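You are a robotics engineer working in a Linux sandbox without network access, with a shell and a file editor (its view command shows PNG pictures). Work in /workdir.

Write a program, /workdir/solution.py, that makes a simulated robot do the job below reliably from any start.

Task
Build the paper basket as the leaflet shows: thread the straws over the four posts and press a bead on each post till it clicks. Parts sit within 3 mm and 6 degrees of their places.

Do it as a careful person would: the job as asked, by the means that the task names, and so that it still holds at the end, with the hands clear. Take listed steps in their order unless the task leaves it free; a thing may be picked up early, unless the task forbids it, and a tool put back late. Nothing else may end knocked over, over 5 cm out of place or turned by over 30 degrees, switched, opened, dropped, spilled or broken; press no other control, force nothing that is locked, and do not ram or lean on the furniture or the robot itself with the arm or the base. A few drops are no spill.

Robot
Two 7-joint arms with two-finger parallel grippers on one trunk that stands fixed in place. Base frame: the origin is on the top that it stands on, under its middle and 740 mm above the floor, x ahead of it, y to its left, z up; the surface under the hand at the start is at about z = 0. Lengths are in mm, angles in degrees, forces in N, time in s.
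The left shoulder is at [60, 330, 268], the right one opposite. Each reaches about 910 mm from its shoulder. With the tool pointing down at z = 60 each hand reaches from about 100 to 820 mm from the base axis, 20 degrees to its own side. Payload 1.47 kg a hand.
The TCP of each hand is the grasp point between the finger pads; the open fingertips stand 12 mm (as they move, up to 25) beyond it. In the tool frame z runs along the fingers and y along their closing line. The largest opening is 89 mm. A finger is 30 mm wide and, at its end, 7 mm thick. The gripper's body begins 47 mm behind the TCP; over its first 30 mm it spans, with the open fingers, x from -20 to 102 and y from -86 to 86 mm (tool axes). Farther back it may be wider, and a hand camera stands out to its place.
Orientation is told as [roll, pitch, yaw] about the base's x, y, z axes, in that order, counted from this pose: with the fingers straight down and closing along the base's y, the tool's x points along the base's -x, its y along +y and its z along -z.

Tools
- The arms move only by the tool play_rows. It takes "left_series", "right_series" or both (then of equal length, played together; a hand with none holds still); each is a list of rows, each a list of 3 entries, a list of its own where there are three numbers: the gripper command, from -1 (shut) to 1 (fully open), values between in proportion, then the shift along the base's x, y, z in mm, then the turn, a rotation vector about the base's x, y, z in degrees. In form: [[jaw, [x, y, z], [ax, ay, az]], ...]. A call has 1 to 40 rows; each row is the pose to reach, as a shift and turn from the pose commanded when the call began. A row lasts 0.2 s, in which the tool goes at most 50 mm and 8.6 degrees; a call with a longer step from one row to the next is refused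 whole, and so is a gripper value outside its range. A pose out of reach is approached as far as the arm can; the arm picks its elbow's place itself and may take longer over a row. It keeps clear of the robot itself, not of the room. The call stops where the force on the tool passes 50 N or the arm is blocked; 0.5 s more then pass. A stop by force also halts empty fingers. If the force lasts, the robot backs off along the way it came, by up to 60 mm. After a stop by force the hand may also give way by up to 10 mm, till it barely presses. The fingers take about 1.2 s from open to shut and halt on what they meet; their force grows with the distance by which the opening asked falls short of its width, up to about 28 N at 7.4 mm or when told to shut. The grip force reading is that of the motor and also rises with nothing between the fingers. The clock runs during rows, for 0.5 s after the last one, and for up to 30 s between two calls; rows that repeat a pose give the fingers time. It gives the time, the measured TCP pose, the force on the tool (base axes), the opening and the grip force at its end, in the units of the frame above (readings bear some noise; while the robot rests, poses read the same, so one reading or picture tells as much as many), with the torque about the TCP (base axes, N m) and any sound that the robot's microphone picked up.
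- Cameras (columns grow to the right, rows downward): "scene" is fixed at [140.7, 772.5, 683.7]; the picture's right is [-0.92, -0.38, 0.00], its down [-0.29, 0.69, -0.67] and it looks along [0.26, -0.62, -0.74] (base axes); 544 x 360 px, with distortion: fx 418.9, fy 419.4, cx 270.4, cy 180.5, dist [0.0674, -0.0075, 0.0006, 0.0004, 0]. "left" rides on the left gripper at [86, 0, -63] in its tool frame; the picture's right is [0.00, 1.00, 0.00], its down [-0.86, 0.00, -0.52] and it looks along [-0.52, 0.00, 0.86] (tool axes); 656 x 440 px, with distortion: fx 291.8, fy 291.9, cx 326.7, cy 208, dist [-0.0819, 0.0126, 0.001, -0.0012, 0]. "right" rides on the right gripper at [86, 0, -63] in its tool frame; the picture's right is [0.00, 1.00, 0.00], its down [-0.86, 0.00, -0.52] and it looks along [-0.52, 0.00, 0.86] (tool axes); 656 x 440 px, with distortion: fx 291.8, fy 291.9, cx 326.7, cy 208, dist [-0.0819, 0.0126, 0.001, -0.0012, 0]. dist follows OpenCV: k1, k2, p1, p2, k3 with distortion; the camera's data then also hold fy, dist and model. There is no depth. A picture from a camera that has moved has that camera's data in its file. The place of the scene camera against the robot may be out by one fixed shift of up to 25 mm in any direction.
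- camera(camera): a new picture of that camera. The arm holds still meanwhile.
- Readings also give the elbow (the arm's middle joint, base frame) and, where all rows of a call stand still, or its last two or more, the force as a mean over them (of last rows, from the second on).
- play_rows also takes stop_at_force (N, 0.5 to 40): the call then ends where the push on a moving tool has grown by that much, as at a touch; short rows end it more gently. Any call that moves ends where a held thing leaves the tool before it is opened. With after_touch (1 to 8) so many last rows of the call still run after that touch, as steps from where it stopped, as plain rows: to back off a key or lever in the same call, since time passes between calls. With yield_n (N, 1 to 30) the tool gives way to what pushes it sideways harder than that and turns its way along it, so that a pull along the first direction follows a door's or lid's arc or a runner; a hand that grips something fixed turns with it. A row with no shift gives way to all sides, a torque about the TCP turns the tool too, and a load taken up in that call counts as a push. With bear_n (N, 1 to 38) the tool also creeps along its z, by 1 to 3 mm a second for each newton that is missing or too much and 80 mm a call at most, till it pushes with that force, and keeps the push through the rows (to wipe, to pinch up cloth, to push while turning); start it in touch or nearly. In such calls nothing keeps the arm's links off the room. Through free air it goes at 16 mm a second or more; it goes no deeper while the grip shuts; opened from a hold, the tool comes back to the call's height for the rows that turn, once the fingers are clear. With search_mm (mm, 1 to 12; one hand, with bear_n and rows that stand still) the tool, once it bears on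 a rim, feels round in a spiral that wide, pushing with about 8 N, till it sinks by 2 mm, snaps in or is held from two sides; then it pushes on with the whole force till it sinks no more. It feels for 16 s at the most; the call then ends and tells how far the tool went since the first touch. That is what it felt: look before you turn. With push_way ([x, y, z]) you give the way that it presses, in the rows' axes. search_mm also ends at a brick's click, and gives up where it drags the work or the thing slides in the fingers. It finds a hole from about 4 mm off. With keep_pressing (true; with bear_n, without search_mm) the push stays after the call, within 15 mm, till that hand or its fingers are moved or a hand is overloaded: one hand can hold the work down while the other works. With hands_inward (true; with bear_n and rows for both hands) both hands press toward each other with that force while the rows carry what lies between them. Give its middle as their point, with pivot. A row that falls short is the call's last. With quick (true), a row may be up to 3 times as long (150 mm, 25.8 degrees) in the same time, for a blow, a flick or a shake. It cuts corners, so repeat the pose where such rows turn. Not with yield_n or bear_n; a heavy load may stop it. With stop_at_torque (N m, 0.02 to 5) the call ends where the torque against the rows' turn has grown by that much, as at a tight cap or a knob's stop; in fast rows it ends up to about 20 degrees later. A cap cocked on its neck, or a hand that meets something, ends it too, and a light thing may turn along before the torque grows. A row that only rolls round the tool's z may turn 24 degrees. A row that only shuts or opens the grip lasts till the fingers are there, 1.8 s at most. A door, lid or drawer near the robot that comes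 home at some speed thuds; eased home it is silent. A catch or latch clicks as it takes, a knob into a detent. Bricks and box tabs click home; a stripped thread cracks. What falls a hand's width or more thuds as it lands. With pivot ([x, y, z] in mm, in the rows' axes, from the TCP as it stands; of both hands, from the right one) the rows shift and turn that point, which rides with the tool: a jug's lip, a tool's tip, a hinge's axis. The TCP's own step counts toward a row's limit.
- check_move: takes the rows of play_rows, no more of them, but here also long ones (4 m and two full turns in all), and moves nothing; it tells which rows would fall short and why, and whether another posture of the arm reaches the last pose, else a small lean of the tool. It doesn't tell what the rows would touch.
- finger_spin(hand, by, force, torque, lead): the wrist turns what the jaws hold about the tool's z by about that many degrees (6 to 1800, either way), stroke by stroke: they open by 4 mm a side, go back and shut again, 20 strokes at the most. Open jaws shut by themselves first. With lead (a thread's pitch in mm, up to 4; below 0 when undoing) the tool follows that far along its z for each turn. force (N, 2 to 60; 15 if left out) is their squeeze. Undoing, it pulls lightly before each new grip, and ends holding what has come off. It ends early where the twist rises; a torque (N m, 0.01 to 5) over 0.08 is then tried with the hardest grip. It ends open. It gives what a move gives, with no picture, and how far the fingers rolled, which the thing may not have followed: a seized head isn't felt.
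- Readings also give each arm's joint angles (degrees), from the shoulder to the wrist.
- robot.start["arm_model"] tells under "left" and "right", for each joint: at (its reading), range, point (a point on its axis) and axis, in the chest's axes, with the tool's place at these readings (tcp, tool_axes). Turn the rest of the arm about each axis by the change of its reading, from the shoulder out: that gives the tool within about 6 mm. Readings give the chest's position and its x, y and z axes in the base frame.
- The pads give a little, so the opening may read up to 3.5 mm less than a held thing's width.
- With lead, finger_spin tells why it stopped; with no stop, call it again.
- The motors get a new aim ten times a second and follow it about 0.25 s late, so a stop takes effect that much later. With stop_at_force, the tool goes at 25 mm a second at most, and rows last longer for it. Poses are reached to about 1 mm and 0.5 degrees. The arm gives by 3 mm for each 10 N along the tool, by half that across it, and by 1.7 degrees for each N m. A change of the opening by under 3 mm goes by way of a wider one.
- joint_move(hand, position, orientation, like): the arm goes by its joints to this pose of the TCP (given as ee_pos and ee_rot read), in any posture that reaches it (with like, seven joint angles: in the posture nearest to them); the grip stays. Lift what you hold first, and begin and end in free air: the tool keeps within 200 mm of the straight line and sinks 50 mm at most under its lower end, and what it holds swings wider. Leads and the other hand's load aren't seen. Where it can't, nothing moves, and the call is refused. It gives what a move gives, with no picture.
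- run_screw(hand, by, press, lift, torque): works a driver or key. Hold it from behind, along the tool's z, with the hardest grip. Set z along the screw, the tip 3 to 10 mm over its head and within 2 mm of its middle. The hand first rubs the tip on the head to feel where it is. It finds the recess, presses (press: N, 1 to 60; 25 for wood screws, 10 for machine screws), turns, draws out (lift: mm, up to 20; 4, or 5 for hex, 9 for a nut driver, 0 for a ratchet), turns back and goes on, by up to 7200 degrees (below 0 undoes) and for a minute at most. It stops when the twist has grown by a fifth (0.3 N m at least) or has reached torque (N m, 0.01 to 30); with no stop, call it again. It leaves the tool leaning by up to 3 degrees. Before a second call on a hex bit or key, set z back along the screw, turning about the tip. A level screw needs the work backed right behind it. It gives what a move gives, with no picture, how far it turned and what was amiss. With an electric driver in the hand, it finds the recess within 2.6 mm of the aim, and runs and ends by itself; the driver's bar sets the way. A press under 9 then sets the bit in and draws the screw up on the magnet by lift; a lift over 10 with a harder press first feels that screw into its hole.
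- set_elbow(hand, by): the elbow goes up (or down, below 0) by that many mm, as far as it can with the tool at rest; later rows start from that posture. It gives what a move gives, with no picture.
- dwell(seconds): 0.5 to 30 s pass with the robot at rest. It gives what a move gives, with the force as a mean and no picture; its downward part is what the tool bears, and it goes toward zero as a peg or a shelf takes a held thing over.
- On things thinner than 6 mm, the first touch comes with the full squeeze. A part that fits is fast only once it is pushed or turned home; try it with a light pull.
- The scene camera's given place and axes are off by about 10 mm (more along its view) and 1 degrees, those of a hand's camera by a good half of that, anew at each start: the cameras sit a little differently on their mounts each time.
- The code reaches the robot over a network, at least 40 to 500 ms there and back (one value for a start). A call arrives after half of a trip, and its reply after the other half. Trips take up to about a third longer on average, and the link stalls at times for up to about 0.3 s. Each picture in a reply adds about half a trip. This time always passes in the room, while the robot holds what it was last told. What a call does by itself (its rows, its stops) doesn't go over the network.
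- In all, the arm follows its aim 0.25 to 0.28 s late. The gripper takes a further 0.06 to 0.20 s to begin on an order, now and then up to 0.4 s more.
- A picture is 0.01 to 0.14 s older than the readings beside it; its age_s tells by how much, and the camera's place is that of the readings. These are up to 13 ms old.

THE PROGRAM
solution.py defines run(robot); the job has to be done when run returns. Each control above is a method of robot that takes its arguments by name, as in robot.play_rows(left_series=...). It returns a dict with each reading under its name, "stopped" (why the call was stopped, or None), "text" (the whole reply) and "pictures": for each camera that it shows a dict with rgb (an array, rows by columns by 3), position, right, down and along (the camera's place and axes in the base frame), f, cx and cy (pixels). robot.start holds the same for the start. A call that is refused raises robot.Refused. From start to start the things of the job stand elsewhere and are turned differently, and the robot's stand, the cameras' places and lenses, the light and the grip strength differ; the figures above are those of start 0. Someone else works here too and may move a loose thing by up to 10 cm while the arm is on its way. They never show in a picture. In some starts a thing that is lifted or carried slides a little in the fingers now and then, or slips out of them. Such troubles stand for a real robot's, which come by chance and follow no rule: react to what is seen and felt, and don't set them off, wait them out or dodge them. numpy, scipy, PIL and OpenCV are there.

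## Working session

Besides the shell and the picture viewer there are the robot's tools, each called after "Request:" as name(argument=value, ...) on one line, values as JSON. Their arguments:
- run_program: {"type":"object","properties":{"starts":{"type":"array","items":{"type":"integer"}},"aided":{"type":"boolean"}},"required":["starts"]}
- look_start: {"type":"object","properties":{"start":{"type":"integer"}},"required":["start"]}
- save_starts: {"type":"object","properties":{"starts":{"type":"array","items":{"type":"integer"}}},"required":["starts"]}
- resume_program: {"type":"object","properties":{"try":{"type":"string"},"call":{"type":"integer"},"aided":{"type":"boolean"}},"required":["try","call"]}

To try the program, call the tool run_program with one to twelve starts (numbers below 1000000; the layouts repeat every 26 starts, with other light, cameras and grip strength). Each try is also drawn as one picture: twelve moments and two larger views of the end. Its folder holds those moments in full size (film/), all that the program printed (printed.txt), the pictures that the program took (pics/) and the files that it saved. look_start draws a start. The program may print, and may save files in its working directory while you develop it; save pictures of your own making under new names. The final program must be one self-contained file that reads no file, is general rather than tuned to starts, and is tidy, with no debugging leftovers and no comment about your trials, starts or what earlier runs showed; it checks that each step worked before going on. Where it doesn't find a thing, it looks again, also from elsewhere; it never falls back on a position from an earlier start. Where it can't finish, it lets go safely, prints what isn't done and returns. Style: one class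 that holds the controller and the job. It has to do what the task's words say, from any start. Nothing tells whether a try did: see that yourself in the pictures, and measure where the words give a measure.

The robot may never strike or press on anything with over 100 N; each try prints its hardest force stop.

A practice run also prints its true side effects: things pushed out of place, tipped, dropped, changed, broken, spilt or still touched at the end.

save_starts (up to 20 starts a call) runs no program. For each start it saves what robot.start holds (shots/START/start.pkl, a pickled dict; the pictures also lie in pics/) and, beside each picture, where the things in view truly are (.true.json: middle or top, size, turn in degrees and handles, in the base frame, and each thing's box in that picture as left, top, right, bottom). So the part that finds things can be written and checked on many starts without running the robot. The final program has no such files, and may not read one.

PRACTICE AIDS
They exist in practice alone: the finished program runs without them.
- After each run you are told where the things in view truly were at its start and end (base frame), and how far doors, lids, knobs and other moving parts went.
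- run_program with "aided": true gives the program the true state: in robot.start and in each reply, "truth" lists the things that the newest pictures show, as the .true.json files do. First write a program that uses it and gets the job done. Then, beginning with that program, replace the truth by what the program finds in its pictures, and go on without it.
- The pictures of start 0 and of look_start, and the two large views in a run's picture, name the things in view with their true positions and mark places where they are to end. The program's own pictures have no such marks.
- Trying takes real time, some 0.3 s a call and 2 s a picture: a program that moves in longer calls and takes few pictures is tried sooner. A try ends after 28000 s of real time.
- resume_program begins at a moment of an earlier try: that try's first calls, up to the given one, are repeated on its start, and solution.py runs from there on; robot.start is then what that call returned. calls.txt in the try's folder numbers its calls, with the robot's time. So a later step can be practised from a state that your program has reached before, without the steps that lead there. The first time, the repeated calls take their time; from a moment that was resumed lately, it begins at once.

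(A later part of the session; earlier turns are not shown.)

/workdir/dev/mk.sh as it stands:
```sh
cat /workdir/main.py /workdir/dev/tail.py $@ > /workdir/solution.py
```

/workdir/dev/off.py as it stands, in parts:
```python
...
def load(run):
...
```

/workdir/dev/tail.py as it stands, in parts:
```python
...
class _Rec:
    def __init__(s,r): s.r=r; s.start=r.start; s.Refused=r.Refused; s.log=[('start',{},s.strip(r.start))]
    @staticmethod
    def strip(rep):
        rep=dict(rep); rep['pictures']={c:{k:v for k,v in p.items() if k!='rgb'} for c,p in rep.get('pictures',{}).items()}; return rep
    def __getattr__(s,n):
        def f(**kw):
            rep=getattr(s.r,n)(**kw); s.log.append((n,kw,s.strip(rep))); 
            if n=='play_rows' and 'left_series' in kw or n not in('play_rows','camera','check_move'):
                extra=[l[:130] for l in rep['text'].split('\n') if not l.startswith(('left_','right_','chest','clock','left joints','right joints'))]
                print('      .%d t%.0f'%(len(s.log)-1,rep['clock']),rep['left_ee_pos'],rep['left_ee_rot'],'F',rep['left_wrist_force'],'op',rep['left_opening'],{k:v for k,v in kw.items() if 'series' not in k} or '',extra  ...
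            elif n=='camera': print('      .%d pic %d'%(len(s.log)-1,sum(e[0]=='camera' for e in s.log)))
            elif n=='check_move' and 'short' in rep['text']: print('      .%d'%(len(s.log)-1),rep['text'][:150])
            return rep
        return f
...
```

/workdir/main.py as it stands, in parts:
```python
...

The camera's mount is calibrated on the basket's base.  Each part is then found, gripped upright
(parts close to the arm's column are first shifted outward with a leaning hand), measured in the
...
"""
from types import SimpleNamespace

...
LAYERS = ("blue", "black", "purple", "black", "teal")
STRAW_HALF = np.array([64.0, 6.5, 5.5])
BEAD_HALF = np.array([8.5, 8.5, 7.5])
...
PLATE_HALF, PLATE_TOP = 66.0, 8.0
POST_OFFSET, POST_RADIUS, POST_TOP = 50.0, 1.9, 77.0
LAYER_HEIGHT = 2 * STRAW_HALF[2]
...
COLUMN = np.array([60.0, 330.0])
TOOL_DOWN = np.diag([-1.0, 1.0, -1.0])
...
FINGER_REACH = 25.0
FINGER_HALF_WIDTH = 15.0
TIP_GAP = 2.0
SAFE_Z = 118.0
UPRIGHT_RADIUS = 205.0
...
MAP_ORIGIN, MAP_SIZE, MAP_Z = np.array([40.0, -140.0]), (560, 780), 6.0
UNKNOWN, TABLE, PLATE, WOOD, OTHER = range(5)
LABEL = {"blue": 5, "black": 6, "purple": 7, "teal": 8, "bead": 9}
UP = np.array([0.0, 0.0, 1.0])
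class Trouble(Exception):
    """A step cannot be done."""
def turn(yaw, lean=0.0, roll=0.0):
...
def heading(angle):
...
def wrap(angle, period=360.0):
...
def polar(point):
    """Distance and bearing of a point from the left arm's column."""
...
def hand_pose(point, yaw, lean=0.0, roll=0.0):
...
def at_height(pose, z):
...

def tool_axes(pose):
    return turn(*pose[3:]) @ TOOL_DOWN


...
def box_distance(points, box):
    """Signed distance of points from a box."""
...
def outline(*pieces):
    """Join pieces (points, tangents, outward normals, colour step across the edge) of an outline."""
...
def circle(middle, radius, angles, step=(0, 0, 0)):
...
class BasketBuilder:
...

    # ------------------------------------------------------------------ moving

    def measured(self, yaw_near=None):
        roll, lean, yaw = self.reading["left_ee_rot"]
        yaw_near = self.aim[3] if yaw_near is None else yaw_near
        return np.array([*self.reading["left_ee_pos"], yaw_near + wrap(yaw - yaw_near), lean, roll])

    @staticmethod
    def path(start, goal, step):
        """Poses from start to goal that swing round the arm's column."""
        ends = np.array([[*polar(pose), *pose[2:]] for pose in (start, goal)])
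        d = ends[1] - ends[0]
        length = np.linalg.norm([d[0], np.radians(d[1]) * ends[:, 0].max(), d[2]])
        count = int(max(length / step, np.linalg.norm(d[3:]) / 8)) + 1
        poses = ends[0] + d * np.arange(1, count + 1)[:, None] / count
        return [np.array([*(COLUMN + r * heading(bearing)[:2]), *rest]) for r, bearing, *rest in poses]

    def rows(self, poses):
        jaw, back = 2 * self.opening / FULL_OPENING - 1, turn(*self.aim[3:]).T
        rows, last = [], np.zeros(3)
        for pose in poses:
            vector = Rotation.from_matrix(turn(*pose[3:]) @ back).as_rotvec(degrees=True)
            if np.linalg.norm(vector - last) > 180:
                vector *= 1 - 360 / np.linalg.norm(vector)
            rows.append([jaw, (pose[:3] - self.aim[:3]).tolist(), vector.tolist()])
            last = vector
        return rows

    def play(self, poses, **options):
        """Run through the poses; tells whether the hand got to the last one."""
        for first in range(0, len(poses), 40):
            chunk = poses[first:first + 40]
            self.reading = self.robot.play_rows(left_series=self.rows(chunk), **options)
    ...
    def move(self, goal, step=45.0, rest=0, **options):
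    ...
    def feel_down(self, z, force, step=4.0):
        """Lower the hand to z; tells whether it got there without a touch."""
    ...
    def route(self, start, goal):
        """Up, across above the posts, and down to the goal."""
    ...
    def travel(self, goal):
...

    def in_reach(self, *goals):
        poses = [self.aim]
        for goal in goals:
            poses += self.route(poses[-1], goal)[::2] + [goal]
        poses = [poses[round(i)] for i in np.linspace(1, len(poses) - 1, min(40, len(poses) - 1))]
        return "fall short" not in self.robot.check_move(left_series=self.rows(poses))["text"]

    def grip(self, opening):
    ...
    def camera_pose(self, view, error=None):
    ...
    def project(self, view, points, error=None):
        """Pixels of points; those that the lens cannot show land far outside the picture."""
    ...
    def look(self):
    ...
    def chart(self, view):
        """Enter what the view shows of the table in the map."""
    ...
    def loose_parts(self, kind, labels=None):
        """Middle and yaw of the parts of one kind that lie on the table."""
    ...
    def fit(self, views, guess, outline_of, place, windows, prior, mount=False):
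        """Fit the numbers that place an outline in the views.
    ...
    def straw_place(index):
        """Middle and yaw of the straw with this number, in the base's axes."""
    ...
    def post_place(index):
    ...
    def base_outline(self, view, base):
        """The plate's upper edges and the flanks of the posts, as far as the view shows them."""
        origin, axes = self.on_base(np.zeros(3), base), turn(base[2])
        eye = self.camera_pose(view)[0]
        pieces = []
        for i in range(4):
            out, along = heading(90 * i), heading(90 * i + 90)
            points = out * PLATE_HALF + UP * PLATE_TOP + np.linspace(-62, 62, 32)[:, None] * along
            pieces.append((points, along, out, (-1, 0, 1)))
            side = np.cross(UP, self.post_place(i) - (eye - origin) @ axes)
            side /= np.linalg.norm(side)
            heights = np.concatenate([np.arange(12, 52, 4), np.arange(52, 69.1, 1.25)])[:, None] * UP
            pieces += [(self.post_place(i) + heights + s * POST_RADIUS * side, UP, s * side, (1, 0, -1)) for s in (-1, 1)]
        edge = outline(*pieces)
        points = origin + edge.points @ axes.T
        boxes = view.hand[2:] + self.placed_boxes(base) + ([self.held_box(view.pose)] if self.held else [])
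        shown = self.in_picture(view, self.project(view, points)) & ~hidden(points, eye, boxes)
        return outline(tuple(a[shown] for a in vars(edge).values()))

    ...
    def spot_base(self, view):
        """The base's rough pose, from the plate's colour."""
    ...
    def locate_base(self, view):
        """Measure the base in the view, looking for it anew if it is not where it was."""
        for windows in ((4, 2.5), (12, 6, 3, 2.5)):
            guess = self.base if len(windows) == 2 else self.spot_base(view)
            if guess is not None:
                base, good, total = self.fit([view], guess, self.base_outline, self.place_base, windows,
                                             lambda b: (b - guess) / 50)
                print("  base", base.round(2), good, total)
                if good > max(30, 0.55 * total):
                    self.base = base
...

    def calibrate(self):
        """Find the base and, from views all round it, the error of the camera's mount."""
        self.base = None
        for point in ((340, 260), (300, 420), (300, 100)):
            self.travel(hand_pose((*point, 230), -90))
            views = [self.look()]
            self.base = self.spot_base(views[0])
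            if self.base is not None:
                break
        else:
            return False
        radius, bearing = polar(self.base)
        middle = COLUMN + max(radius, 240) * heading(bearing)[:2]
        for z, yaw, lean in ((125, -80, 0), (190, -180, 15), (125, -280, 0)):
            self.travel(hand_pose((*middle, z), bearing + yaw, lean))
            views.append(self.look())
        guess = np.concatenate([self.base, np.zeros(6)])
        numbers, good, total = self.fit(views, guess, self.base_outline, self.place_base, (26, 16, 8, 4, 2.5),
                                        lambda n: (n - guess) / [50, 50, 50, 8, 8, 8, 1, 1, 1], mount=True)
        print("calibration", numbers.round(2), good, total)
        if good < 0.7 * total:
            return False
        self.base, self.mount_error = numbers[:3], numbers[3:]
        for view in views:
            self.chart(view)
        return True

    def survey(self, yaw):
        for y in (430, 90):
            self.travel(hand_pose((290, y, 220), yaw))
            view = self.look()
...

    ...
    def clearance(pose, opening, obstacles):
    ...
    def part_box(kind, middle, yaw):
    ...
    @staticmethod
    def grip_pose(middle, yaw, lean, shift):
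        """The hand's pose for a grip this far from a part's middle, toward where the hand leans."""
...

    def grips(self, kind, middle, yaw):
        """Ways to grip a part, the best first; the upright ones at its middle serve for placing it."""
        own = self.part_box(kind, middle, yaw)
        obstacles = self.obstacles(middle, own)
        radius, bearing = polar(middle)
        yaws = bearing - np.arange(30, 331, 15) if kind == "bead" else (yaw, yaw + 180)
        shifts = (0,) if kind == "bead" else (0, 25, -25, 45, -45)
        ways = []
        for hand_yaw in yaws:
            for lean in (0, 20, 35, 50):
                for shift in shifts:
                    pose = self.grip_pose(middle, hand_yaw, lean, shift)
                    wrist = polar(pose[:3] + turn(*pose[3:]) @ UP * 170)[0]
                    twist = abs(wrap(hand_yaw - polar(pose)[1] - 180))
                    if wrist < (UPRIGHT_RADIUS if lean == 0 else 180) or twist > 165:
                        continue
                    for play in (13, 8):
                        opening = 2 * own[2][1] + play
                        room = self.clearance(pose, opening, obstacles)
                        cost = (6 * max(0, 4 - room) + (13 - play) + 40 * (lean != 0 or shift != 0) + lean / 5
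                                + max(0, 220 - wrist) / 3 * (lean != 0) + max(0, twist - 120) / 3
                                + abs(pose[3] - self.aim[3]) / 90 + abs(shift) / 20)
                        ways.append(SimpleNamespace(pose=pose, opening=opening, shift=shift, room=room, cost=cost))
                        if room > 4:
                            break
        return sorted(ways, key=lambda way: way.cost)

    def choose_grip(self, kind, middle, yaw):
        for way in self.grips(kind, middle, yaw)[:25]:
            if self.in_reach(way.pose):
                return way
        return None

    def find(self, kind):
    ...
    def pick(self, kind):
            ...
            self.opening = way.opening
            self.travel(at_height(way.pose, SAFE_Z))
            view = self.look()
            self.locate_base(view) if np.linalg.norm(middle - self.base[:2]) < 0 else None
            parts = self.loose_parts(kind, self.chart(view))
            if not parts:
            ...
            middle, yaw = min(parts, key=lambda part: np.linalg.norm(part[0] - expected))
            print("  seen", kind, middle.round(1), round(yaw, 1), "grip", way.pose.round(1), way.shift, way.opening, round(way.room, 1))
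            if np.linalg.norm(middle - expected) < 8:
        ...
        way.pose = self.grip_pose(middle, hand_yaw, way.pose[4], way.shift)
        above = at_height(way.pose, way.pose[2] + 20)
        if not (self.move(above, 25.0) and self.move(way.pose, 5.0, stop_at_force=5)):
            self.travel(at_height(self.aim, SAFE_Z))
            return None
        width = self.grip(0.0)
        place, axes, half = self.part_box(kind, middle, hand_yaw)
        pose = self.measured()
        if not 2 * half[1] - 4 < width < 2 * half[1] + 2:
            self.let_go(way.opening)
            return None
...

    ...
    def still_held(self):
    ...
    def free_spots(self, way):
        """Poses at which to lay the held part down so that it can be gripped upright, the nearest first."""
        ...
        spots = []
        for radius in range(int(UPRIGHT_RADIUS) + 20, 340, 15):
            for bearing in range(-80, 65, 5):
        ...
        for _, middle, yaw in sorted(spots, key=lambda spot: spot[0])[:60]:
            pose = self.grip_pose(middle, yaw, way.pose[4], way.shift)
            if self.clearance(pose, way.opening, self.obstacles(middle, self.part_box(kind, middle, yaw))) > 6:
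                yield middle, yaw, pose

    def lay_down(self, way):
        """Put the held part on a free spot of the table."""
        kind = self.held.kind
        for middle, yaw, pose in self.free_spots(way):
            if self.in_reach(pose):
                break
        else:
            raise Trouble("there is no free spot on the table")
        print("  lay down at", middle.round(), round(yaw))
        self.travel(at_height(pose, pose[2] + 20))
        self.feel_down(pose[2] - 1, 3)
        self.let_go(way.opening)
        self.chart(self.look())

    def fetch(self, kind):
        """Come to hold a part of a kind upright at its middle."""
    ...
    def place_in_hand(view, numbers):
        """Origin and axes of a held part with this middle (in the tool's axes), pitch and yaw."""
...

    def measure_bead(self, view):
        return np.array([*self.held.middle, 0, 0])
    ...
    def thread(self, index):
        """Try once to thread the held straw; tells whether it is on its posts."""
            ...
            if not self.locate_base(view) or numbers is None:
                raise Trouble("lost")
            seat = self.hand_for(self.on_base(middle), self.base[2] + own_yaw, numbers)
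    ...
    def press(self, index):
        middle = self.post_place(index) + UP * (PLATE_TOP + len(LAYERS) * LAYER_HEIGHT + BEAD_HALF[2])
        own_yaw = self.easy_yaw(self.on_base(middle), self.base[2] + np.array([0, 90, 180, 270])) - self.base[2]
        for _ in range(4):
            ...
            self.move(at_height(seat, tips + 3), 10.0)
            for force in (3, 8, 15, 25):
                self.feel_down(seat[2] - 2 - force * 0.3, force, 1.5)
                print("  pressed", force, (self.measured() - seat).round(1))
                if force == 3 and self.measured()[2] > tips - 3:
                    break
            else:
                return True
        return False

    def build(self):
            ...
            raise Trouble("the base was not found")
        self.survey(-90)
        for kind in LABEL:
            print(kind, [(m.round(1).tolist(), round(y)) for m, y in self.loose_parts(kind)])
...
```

View /workdir/dev/a.png

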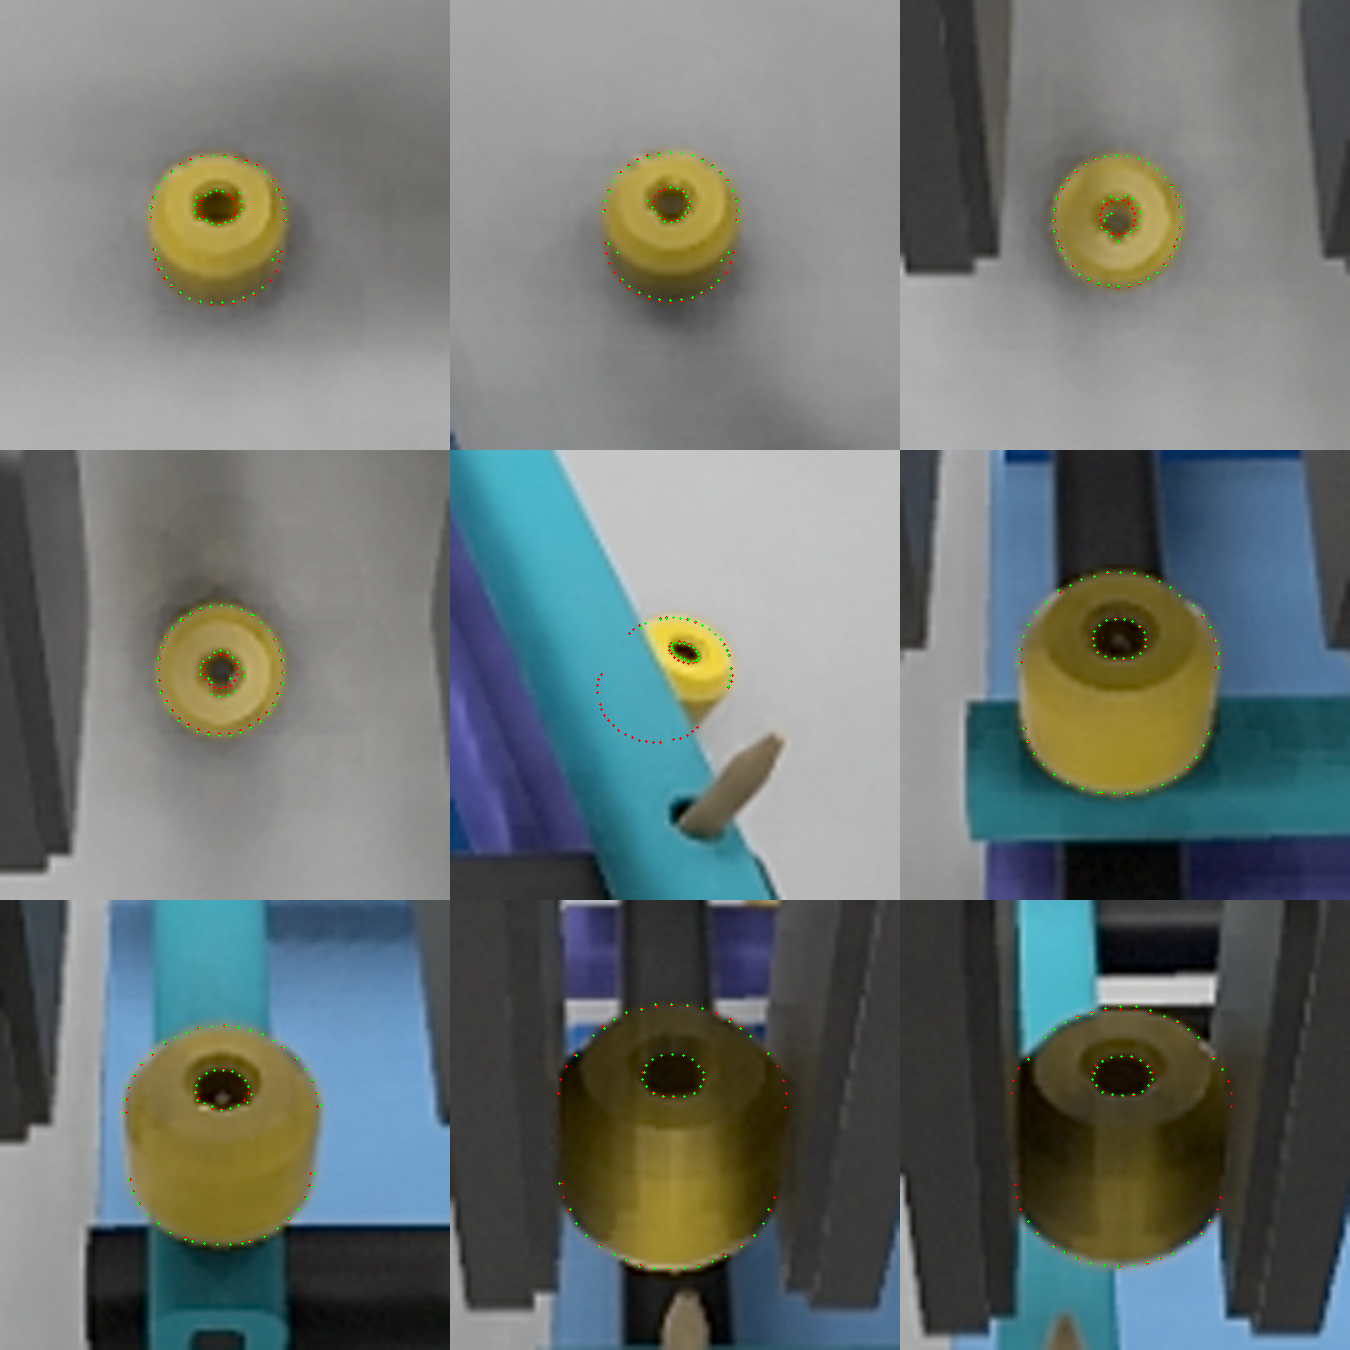

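```bash
cd /workdir; python3 - <<'E'
import pickle
L=pickle.load(open('runs/010_start0/log.pkl','rb'))
print(L[227][2].keys()); print(L[226][2].keys())
for t in L[227][2].get('truth',[]): print(t)
print(L[227][2]['text'][:600])
print({k:v for k,v in L[227][2]['pictures']['left'].items()})
E
tail -30 runs/010_start0/calls.txt | cut -c1-200 | head -8
```

```text
dict_keys(['stopped', 'text', 'taken', 'truth', 'pictures'])
dict_keys(['stopped', 'text', 'clock', 'left_ee_pos', 'left_ee_rot', 'left_wrist_force', 'left_torque', 'left_opening', 'left_finger_force', 'left_joint angles', 'left_elbow', 'right_ee_pos', 'right_ee_rot', 'right_wrist_force', 'right_torque', 'right_opening', 'right_finger_force', 'right_joint angles', 'right_elbow', "left joints allow a turn about the tool's z of", 'chest position', 'chest axes', 'truth', 'pictures'])
{'name': 'basket base', 'centre': [328.0, 227.0, 38.0], 'size': [132.0, 132.0, 76.0], 'yaw': -97.0, 'tilt': 0, 'foot_top_z': [0.0, 77.0]}
{'name': 'blue straw', 'centre': [378.0, 221.0, 13.0], 'size': [128.0, 13.0, 11.0], 'yaw': -97.0, 'tilt': 0, 'foot_top_z': [8.0, 19.0]}
{'name': 'blue straw', 'centre': [279.0, 234.0, 13.0], 'size': [128.0, 13.0, 11.0], 'yaw': -97.0, 'tilt': 0, 'foot_top_z': [8.0, 19.0]}
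{'name': 'black straw', 'centre': [334.0, 276.0, 24.0], 'size': [128.0, 13.0, 11.0], 'yaw': -7.0, 'tilt': 0, 'foot_top_z': [19.0, 30.0]}
{'name': 'black straw', 'centre': [323.0, 178.0, 46.0], 'size': [128.0, 13.0, 11.0], 'yaw': -7.0, 'tilt': 0, 'foot_top_z': [41.0, 52.0]}
{'name': 'purple straw', 'centre': [279.0, 233.0, 35.0], 'size': [128.0, 13.0, 11.0], 'yaw': -97.0, 'tilt': 0, 'foot_top_z': [30.0, 41.0]}
{'name': 'purple straw', 'centre': [378.0, 222.0, 35.0], 'size': [128.0, 13.0, 11.0], 'yaw': -97.0, 'tilt': 0, 'foot_top_z': [30.0, 41.0]}
{'name': 'black straw', 'centre': [334.0, 277.0, 46.0], 'size': [128.0, 13.0, 11.0], 'yaw': -7.0, 'tilt': 0, 'foot_top_z': [41.0, 52.0]}
{'name': 'black straw', 'centre': [322.0, 178.0, 24.0], 'size': [128.0, 13.0, 11.0], 'yaw': -7.0, 'tilt': 0, 'foot_top_z': [19.0, 30.0]}
{'name': 'teal straw', 'centre': [279.0, 233.0, 57.0], 'size': [128.0, 13.0, 11.0], 'yaw': -97.0, 'tilt': 0, 'foot_top_z': [52.0, 63.0]}
{'name': 'teal straw', 'centre': [378.0, 221.0, 57.0], 'size': [128.0, 13.0, 11.0], 'yaw': -97.0, 'tilt': 0, 'foot_top_z': [52.0, 63.0]}
{'name': 'wooden bead', 'centre': [169.0, 280.0, 8.0], 'size': [17.0, 17.0, 15.0], 'yaw': -31.0, 'tilt': 0, 'foot_top_z': [0.0, 15.0]}
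{'name': 'wooden bead', 'centre': [379.0, 271.0, 98.0], 'size': [17.0, 17.0, 15.0], 'yaw': 38.0, 'tilt': 1, 'foot_top_z': [90.0, 105.0]}
{'name': 'wooden bead', 'centre': [224.0, 219.0, 8.0], 'size': [17.0, 17.0, 15.0], 'yaw': 7.0, 'tilt': 0, 'foot_top_z': [0.0, 15.0]}
{'name': 'wooden bead', 'centre': [372.0, 172.0, 70.0], 'size': [17.0, 17.0, 15.0], 'yaw': -40.0, 'tilt': 0, 'foot_top_z': [63.0, 78.0]}
{'name': 'leaflet', 'centre': [565.0, 289.0, 133.0], 'size': [420.0, 193.0, 265.0], 'yaw': -100.0, 'tilt': 0, 'foot_top_z': [0.0, 265.0]}
taken
{'position': array([392.6, 357.6, 179.7]), 'right': array([ 0.9889, -0.1486,  0.0017]), 'down': array([-0.1279, -0.8451,  0.519 ]), 'along': array([-0.0758, -0.5134, -0.8547]), 'f': 291.8, 'cx': 326.7, 'cy': 208.0, 'fy': 291.9, 'dist': array([-0.0819,  0.0126,  0.001 , -0.0012,  0.    ]), 'model': 'radial', 'age_s': 0.055}
294 422.5 s play_rows
295 424.2 s play_rows
296 425.6 s play_rows
297 426.9 s play_rows
298 427.2 s check_move
299 427.4 s check_move
300 427.5 s check_move
301 427.7 s check_move
```

```bash
cd /workdir; cp main.py dev/main_v1.py; python3 - <<'E'
import re
s=open('main.py').read()
def rep(a,b,cnt=1):
    global s
    assert s.count(a)>=1,a
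    s=s.replace(a,b) if cnt==0 else s.replace(a,b,cnt)
def repfn(name,new,indent='    '):
    global s
    m=re.search(r'(?ms)^(?:%s@staticmethod\n)?%sdef %s\(.*?(?=^\n%s(?:def |@|# --)|^\n\n\S|\Z)'%(indent,indent,name,indent),s)
    assert m,name
    s=s[:m.start()]+new.strip('\n')+'\n'+s[m.end():]
rep('SAFE_Z = 118.0','SAFE_Z = 120.0\nWRIST_LENGTH = 170.0')
rep('def tool_axes(pose):','''def wrist(pose):
    return pose[:3] + turn(*pose[3:]) @ UP * WRIST_LENGTH


def way_out(pose, slant):
    """The poses by which the hand leaves a place: a little up, then up and back toward where it leans."""
    near = at_height(pose, pose[2] + 20)
    far = at_height(pose, SAFE_Z)
    far[:3] += slant * (SAFE_Z - near[2]) * np.tan(np.radians(pose[4])) * heading(pose[3])
    return near, far


def tool_axes(pose):''')
repfn('path','''
    @staticmethod
    def path(start, goal, step):
        """Poses from start to goal on which the wrist swings round the arm's column."""
        first, last = (np.array([*polar(wrist(pose)), *pose[2:]]) for pose in (start, goal))

        def poses(count):
            for r, bearing, z, *angles in np.linspace(first, last, count + 1):
                place = COLUMN + (r * heading(bearing) - turn(*angles) @ UP * WRIST_LENGTH)[:2]
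                yield np.array([*place, z, *angles])

        length = 8 * np.linalg.norm(np.diff([pose[:3] for pose in poses(8)], axis=0), axis=1).max()
        return list(poses(int(max(length / step, np.linalg.norm((last - first)[3:]) / 8)) + 1))[1:]
''')
repfn('in_reach','''
    def in_reach(self, way):
        near, far = way_out(way.pose, way.slant)
        poses = self.route(self.aim, far)
        poses = poses[::len(poses) // 30 + 1] + [far] + self.path(far, near, 45.0) + [way.pose]
        return "fall short" not in self.robot.check_move(left_series=self.rows(poses))["text"]

    def withdraw(self, slant=0):
        near, far = way_out(self.aim, slant)
        return self.play(self.path(self.aim, near, 15.0) + self.path(near, far, 45.0))
''')
rep('points = out * PLATE_HALF + UP * PLATE_TOP +','points = out * PLATE_HALF + UP * (PLATE_TOP - 0.6) +')
rep('''            heights = np.concatenate([np.arange(12, 52, 4), np.arange(52, 69.1, 1.25)])[:, None] * UP
            pieces += [(self.post_place(i) + heights + s * POST_RADIUS * side, UP, s * side, (1, 0, -1)) for s in (-1, 1)]''',
'''            heights = np.concatenate([np.arange(12, 52, 4), np.arange(52, 74.1, 1.0)])[:, None]
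            radii = np.interp(heights, [POST_TOP - 5.5, POST_TOP], [POST_RADIUS, 0.6])
            pieces += [(self.post_place(i) + heights * UP + s * radii * side, UP, s * side, (1, 0, -1)) for s in (-1, 1)]''')
rep('lambda b: (b - guess) / 50)','lambda b: (b - guess) / (4 if len(windows) == 2 else 50))')
repfn('calibrate','''
    def calibrate(self):
        """Find the base and, from views all round it, the error of the camera's mount."""
        self.base = None
        for point in ((340, 260), (300, 420), (300, 100)):
            self.travel(hand_pose((*point, 230), -90))
            views = [self.look()]
            self.base = self.spot_base(views[0])
            if self.base is not None:
                break
        else:
            return False
        radius, bearing = polar(self.base)
        middle = COLUMN + max(radius, 240) * heading(bearing)[:2]
        poses = [hand_pose((*middle, z), bearing + yaw, lean) for z, yaw, lean in ((125, -280, 0), (190, -180, 15), (125, -80, 0))]
        for pose in poses + [hand_pose(point, -90) for point in SURVEY]:
            self.travel(pose)
            views.append(self.look())
        numbers = guess = np.concatenate([self.base, np.zeros(6)])
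        for some, windows in ((views[:4], (26, 16, 8, 4)), (views, (8, 4, 2.5))):
            numbers, good, total = self.fit(some, numbers, self.base_outline, self.place_base, windows,
                                            lambda n: (n - guess) / [50, 50, 50, 8, 8, 8, 1, 1, 1], mount=True)
        print("calibration", numbers.round(2), good, total)
        if good < 0.75 * total:
            return False
        self.base, self.mount_error = numbers[:3], numbers[3:]
        for view in views:
            self.chart(view)
        return True
''')
rep('''        for y in (430, 90):
            self.travel(hand_pose((290, y, 220), yaw))''','''        for point in SURVEY:
            self.travel(hand_pose(point, yaw))''')
rep('UNKNOWN, TABLE, PLATE','SURVEY = ((290, 430, 220), (290, 90, 220))\nUNKNOWN, TABLE, PLATE')
repfn('grip_pose','''
    @staticmethod
    def grip_pose(middle, yaw, lean, shift):
        """The hand's pose for a grip this far from a part's middle, toward where the hand leans."""
        corner = FINGER_HALF_WIDTH * np.array([np.cos(np.radians(lean)), np.sin(np.radians(lean))]) * (lean != 0)
        tip = np.array([*middle[:2], TIP_GAP + corner[1]]) + (shift - corner[0]) * heading(yaw)
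        return hand_pose(tip + turn(yaw, lean) @ UP * FINGER_REACH, yaw, lean)

    def room_for(self, way, part, obstacles):
        """How near the hand comes to the obstacles, and the lifted part on its way out."""
        near, far = way_out(way.pose, way.slant)
        room = self.clearance(way.pose, way.opening, obstacles)
        tall = obstacles[obstacles[:, 2] > 15]
        for pose in np.linspace(near, far, 5):
            carried = (part[0] + (pose - way.pose)[:3], *part[1:])
            room = min(room, self.clearance(pose, way.opening, tall) - 2, box_distance(tall, carried).min() - 2)
        return room
''')
repfn('grips','''
    def grips(self, kind, middle, yaw):
        """Ways to grip a part, the best first; the upright ones at its middle serve for placing it."""
        part = self.part_box(kind, middle, yaw)
        obstacles = self.obstacles(middle, part)
        radius, bearing = polar(middle)
        yaws = bearing - np.arange(30, 331, 15) if kind == "bead" else (yaw, yaw + 180)
        shifts = (0,) if kind == "bead" else (0, 25, -25, 50, -50)
        ways = []
        for lean, slant in ((0, 0), (20, 0), (35, 1), (35, 0), (50, 1), (50, 0)):
            for hand_yaw, shift in product(yaws, shifts):
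                pose = self.grip_pose(middle, hand_yaw, lean, shift)
                reach = polar(wrist(pose))[0]
                twist = abs(wrap(hand_yaw - polar(wrist(pose))[1] - 180))
                if reach < UPRIGHT_RADIUS - 15 * (lean != 0) or twist > 165:
                    continue
                for play in (13, 8):
                    way = SimpleNamespace(pose=pose, opening=2 * part[2][1] + play, shift=shift, slant=slant)
                    way.room = self.room_for(way, part, obstacles)
                    way.cost = (8 * max(0, 3 - way.room) + (13 - play) + 40 * (lean != 0 or shift != 0) + lean / 5
                                + max(0, 235 - reach) / 3 * (lean != 0) + max(0, twist - 125) / 3
                                + abs(pose[3] - self.aim[3]) / 90 + abs(shift) / 20 - 3 * slant)
                    ways.append(way)
                    if way.room > 3:
                        break
            if ways and min(way.cost for way in ways) < 20:
                break
        return sorted(ways, key=lambda way: way.cost)
''')
rep('from types import','from itertools import product\nfrom types import')
rep('''        for way in self.grips(kind, middle, yaw)[:25]:
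            if self.in_reach(way.pose):''','''        for way in self.grips(kind, middle, yaw)[:40]:
            if self.in_reach(way):''')
rep('''            self.travel(at_height(way.pose, SAFE_Z))
            view = self.look()
            self.locate_base(view) if np.linalg.norm(middle - self.base[:2]) < 0 else None
''','''            self.travel(way_out(way.pose, way.slant)[1])
            view = self.look()
''')
rep('way.shift, way.opening, round(way.room, 1))','way.shift, way.opening, round(way.room, 1), way.slant)')
rep('''        above = at_height(way.pose, way.pose[2] + 20)
        if not (self.move(above, 25.0) and self.move(way.pose, 5.0, stop_at_force=5)):
            self.travel(at_height(self.aim, SAFE_Z))
            return None
''','''        if self.move(way_out(way.pose, way.slant)[0], 25.0):
            self.move(way.pose, 5.0, stop_at_force=4)
        if np.linalg.norm((self.measured() - way.pose)[:3]) > 4:
            self.withdraw(way.slant)
            return None
''')
rep('''        if not 2 * half[1] - 4 < width < 2 * half[1] + 2:
            self.let_go(way.opening)''','''        if not 2 * half[1] - 4 < width < 2 * half[1] + 3:
            self.let_go(way)''')
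rep('''= TABLE
        return way
''','''= TABLE
        self.withdraw(way.slant)
        return way
''')
repfn('let_go','''
    def let_go(self, way):
        self.grip(way.opening)
        self.held = None
        self.withdraw(way.slant)
''')
rep('''            pose = self.grip_pose(middle, yaw, way.pose[4], way.shift)
            if self.clearance(pose, way.opening, self.obstacles(middle, self.part_box(kind, middle, yaw))) > 6:
                yield middle, yaw, pose
''','''            part = self.part_box(kind, middle, yaw)
            spot = SimpleNamespace(pose=self.grip_pose(middle, yaw, way.pose[4], way.shift), opening=way.opening, slant=0)
            if self.room_for(spot, part, self.obstacles(middle, part)) > 6:
                yield spot
''')
repfn('lay_down','''
    def lay_down(self, way):
        """Put the held part on a free spot of the table."""
        spot = next(filter(self.in_reach, self.free_spots(way)), None)
        if spot is None:
            raise Trouble("there is no free spot on the table")
        print("  lay down at", spot.pose.round())
        self.travel(way_out(spot.pose, 0)[0])
        self.feel_down(spot.pose[2] - 3, 3)
        self.let_go(spot)
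        self.chart(self.look())
''')
rep("range(int(UPRIGHT_RADIUS) + 20, 340, 15)","range(int(UPRIGHT_RADIUS) + 25, 340, 15)")
repfn('measure_bead','''
    def bead_outline(self, view, numbers):
        origin, axes = self.place_in_hand(view, numbers)
        eye = (self.camera_pose(view)[0] - origin) @ axes
        rims = outline(*[circle(UP * z * s, radius, np.arange(0, 360, 10), (0.5, 0.5, -1))
                         for radius, z in ((6.9, BEAD_HALF[2]), (8.65, 4.85)) for s in (-1, 1)])
        pixels = self.project(view, origin + rims.points @ axes.T)
        hull = cv2.convexHull(pixels.astype(np.float32), returnPoints=False).ravel()
        hole = circle(UP * 6.6 * np.sign(eye[2]), 2.35, np.arange(0, 360, 20), (-0.7, -0.7, 0))
        return outline((rims.points[hull], rims.tangents[hull], rims.points[hull], rims.steps[hull]), hole)

    def measure_bead(self, view):
        guess = np.array([*self.held.middle, 0, 0])
        numbers, good, total = self.fit([view], guess, self.bead_outline, self.place_in_hand, (12, 6, 3, 2),
                                        lambda n: (n - guess) / [10, 2, 1.5, 8, 0.5])
        print("  in hand", guess.round(2), numbers.round(2), good, total)
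        return numbers * [1, 1, 1, 1, 0] if good > 0.55 * total else None
''')
rep("self.base[2] + np.array([0, 90, 180, 270]))","self.base[2] + np.array([0, 180]))")
rep('''            for force in (3, 8, 15, 25):
                self.feel_down(seat[2] - 2 - force * 0.3, force, 1.5)
                print("  pressed", force, (self.measured() - seat).round(1))
                if force == 3 and self.measured()[2] > tips - 3:
                    break
            else:
                return True
        return False''','''            for force in (3, 6, 9, 12, 15):
                self.feel_down(seat[2] - 2 - force * 0.3, force, 1.5)
                print("  pressed", force, (self.measured() - seat).round(1))
                if "snap" in self.reading["text"]:
                    return True
                if self.measured()[2] > seat[2] + 8:
                    break
        return False''')
rep('self.let_go(way.opening)','self.let_go(way)',0)
rep('''        self.survey(-90)
        for kind in LABEL''','''        for kind in LABEL''')
open('main.py','w').write(s)
E
sed -n '/def build/,$p' main.py; python3 -m pyflakes main.py 2>/dev/null
```

```text
    def build(self):
        self.park_right_arm()
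        self.opening = 26.0
        if not any(self.calibrate() for _ in range(3)):
            raise Trouble("the base was not found")
        for kind in LABEL:
            print(kind, [(m.round(1).tolist(), round(y)) for m, y in self.loose_parts(kind)])
        for index in range(2 * len(LAYERS)):
            print("straw", index)
            way = self.fetch(LAYERS[index // 2])
            if not self.thread(index):
                raise Trouble("not threaded")
            self.let_go(way)
            self.placed.append((*self.straw_place(index), STRAW_HALF))
        for index in range(4):
            print("bead", index)
            way = self.fetch("bead")
            if not self.press(index):
                raise Trouble("not pressed")
            self.let_go(way)
            self.placed.append((self.post_place(index) + UP * (PLATE_TOP + len(LAYERS) * LAYER_HEIGHT + BEAD_HALF[2]), 0, BEAD_HALF))
            self.look()
        self.travel(hand_pose((330, 400, 220), -90))


def run(robot):
    try:
        BasketBuilder(robot).build()
    except Trouble as trouble:
        print("Not done:", trouble)
```

```bash
cd /workdir; python3 - <<'E'
s=open('main.py').read()
a=s.index('        for index in range(2 * len(LAYERS)):\n            print("straw"'); b=s.index('        self.travel(hand_pose((330, 400, 220), -90))')
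s=s[:a]+'''        for index in range(2 * len(LAYERS) + 4):
            bead = index - 2 * len(LAYERS)
            print("part", index)
            for _ in range(4):
                way = self.fetch(LAYERS[index // 2] if bead < 0 else "bead")
                if self.thread(index) if bead < 0 else self.press(bead):
                    break
                print("  NOT PLACED")
                if self.still_held():
                    self.lay_down(way)
                else:
                    self.look()
                    self.let_go(way)
                    self.travel(hand_pose((*self.base[:2], 200), -180, 15))
                    self.chart(self.look())
                    self.survey(-90)
            else:
                raise Trouble("not placed")
            self.let_go(way)
            if bead < 0:
                self.placed.append((*self.straw_place(index), STRAW_HALF))
            else:
                self.placed.append((self.post_place(bead) + UP * (PLATE_TOP + len(LAYERS) * LAYER_HEIGHT + BEAD_HALF[2]), 0, BEAD_HALF))
            self.look()
'''+s[b:]
s=s.replace('''                raise Trouble("lost")''','''                print("  LOST")
                continue''')
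open('main.py','w').write(s)
t=open('dev/tail.py').read()
t=t.replace("""elif n=='camera': print('      .%d pic %d'%(len(s.log)-1,sum(e[0]=='camera' for e in s.log)))""",
"""elif n=='camera': print('      .%d pic %d'%(len(s.log)-1,sum(e[0]=='camera' for e in s.log)),s.news(rep))""")
t=t.replace("""    def __getattr__(s,n):""","""    def news(s,rep):
        out=[]; rd=[e[2] for e in s.log if 'left_ee_pos' in e[2]][-1]
        r,l,y=rd['left_ee_rot']; ax=turn(y,l,r)@TOOL_DOWN
        first=not s.seen
        for t in list(s.start.get('truth',[]) if first else [])+list(rep.get('truth',[])):
            c=np.array(t.get('centre',[0,0,0]),float); h=(c-rd['left_ee_pos'])@ax
            if np.linalg.norm(h-[0,0,20])<30 and rd['left_opening']<20: out.append('HELD %s tilt %s'%(h.round(1),t.get('tilt'))); continue
            if not any(n==t['name'] and np.linalg.norm(c-p)<2.5 for n,p in s.seen):
                s.seen.append((t['name'],c))
                if not first and c[1]>-30: out.append('%s %s y%s t%s'%(t['name'],c,t.get('yaw'),t.get('tilt')))
        return out or ''
    def __getattr__(s,n):""")
t=t.replace("s.r=r; s.start","s.r=r; s.seen=[]; s.start")
t=t.replace("extra=[l[:130]","extra=[l.replace('the force on the tool changed by as much as was asked; the commanded pose now lies on the row\\'s line, as far along as the tool got','touch')[:230]")
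open('dev/tail.py','w').write(t)
E
sh dev/mk.sh; python3 -c "import solution"; cat > dev/t5.py <<'E'
from off import *
from main import *
import time
f,b=load('/workdir/runs/010_start0')
b.base=np.array([322.82,231.34,-96.86]); b.mount_error=np.array([-0.36,4.81,-0.6,-0.45,-0.23,0.07])
for k in range(1,7): b.chart(view(b,k))
for kind in LABEL:
    for m,y in b.loose_parts(kind):
        t=time.time(); W=b.grips(kind,m,y); w=W[0]
        print(kind,m,round(polar(m)[0]),len(W),w.pose,w.shift,w.slant,w.opening,round(w.room,1),round(w.cost,1),round(time.time()-t,2))
E
cd dev; python3 t5.py
```

```text
blue [275.18 413.04] 231 12 [275.18 413.04  27.   -97.48   0.     0.  ] 0 0 26.0 12.8 1.1 0.11
blue [316.08  58.47] 373 10 [ 316.08   58.47   27.   -268.26    0.      0.  ] 0 0 26.0 20.0 3.0 0.13
black [160.75 155.24] 202 3 [ 170.68  132.3    27.   -246.59    0.      0.  ] -25 0 26.0 15.9 44.0 0.07
black [252.89  38.51] 350 11 [ 252.89   38.51   27.   -271.26    0.      0.  ] 0 0 26.0 30.0 3.0 0.16
black [317.26 410.02] 269 10 [317.26 410.02  27.   -88.75   0.     0.  ] 0 0 26.0 10.9 1.0 0.14
black [354.19 389.5 ] 300 10 [354.19 389.5   27.   -89.91   0.     0.  ] 0 0 26.0 10.3 1.0 0.13
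purple [189.33 443.45] 172 2 [ 213.94  486.98   27.   -119.49    0.      0.  ] -50 0 26.0 34.4 43.8 0.06
purple [410.86  76.99] 433 10 [410.86  76.99  27.   -89.89   0.     0.  ] 0 0 26.0 13.8 1.3 0.13
teal [368.3   63.51] 408 12 [ 368.3    63.51   27.   -269.59    0.      0.  ] 0 0 26.0 13.4 3.0 0.16
teal [391.26 412.52] 341 11 [391.26 412.52  27.   -88.86   0.     0.  ] 0 0 26.0 11.5 1.0 0.15
bead [167.99 277.84] 120 36 [171.12 268.86  29.56 -70.78  50.     0.  ] 0 1 30.0 4.2 59.2 0.36
bead [220.61 298.35] 164 84 [ 218.78  289.02   29.56 -101.15   50.      0.  ] 0 1 30.0 7.9 56.5 0.86
bead [222.5  137.64] 252 25 [ 222.5   137.64   27.   -109.81    0.      0.  ] 0 0 30.0 4.7 1.2 0.27
bead [222.68 220.57] 196 107 [ 217.38  212.68   29.56 -123.93   50.      0.  ] 0 1 30.0 8.0 48.5 0.99
```

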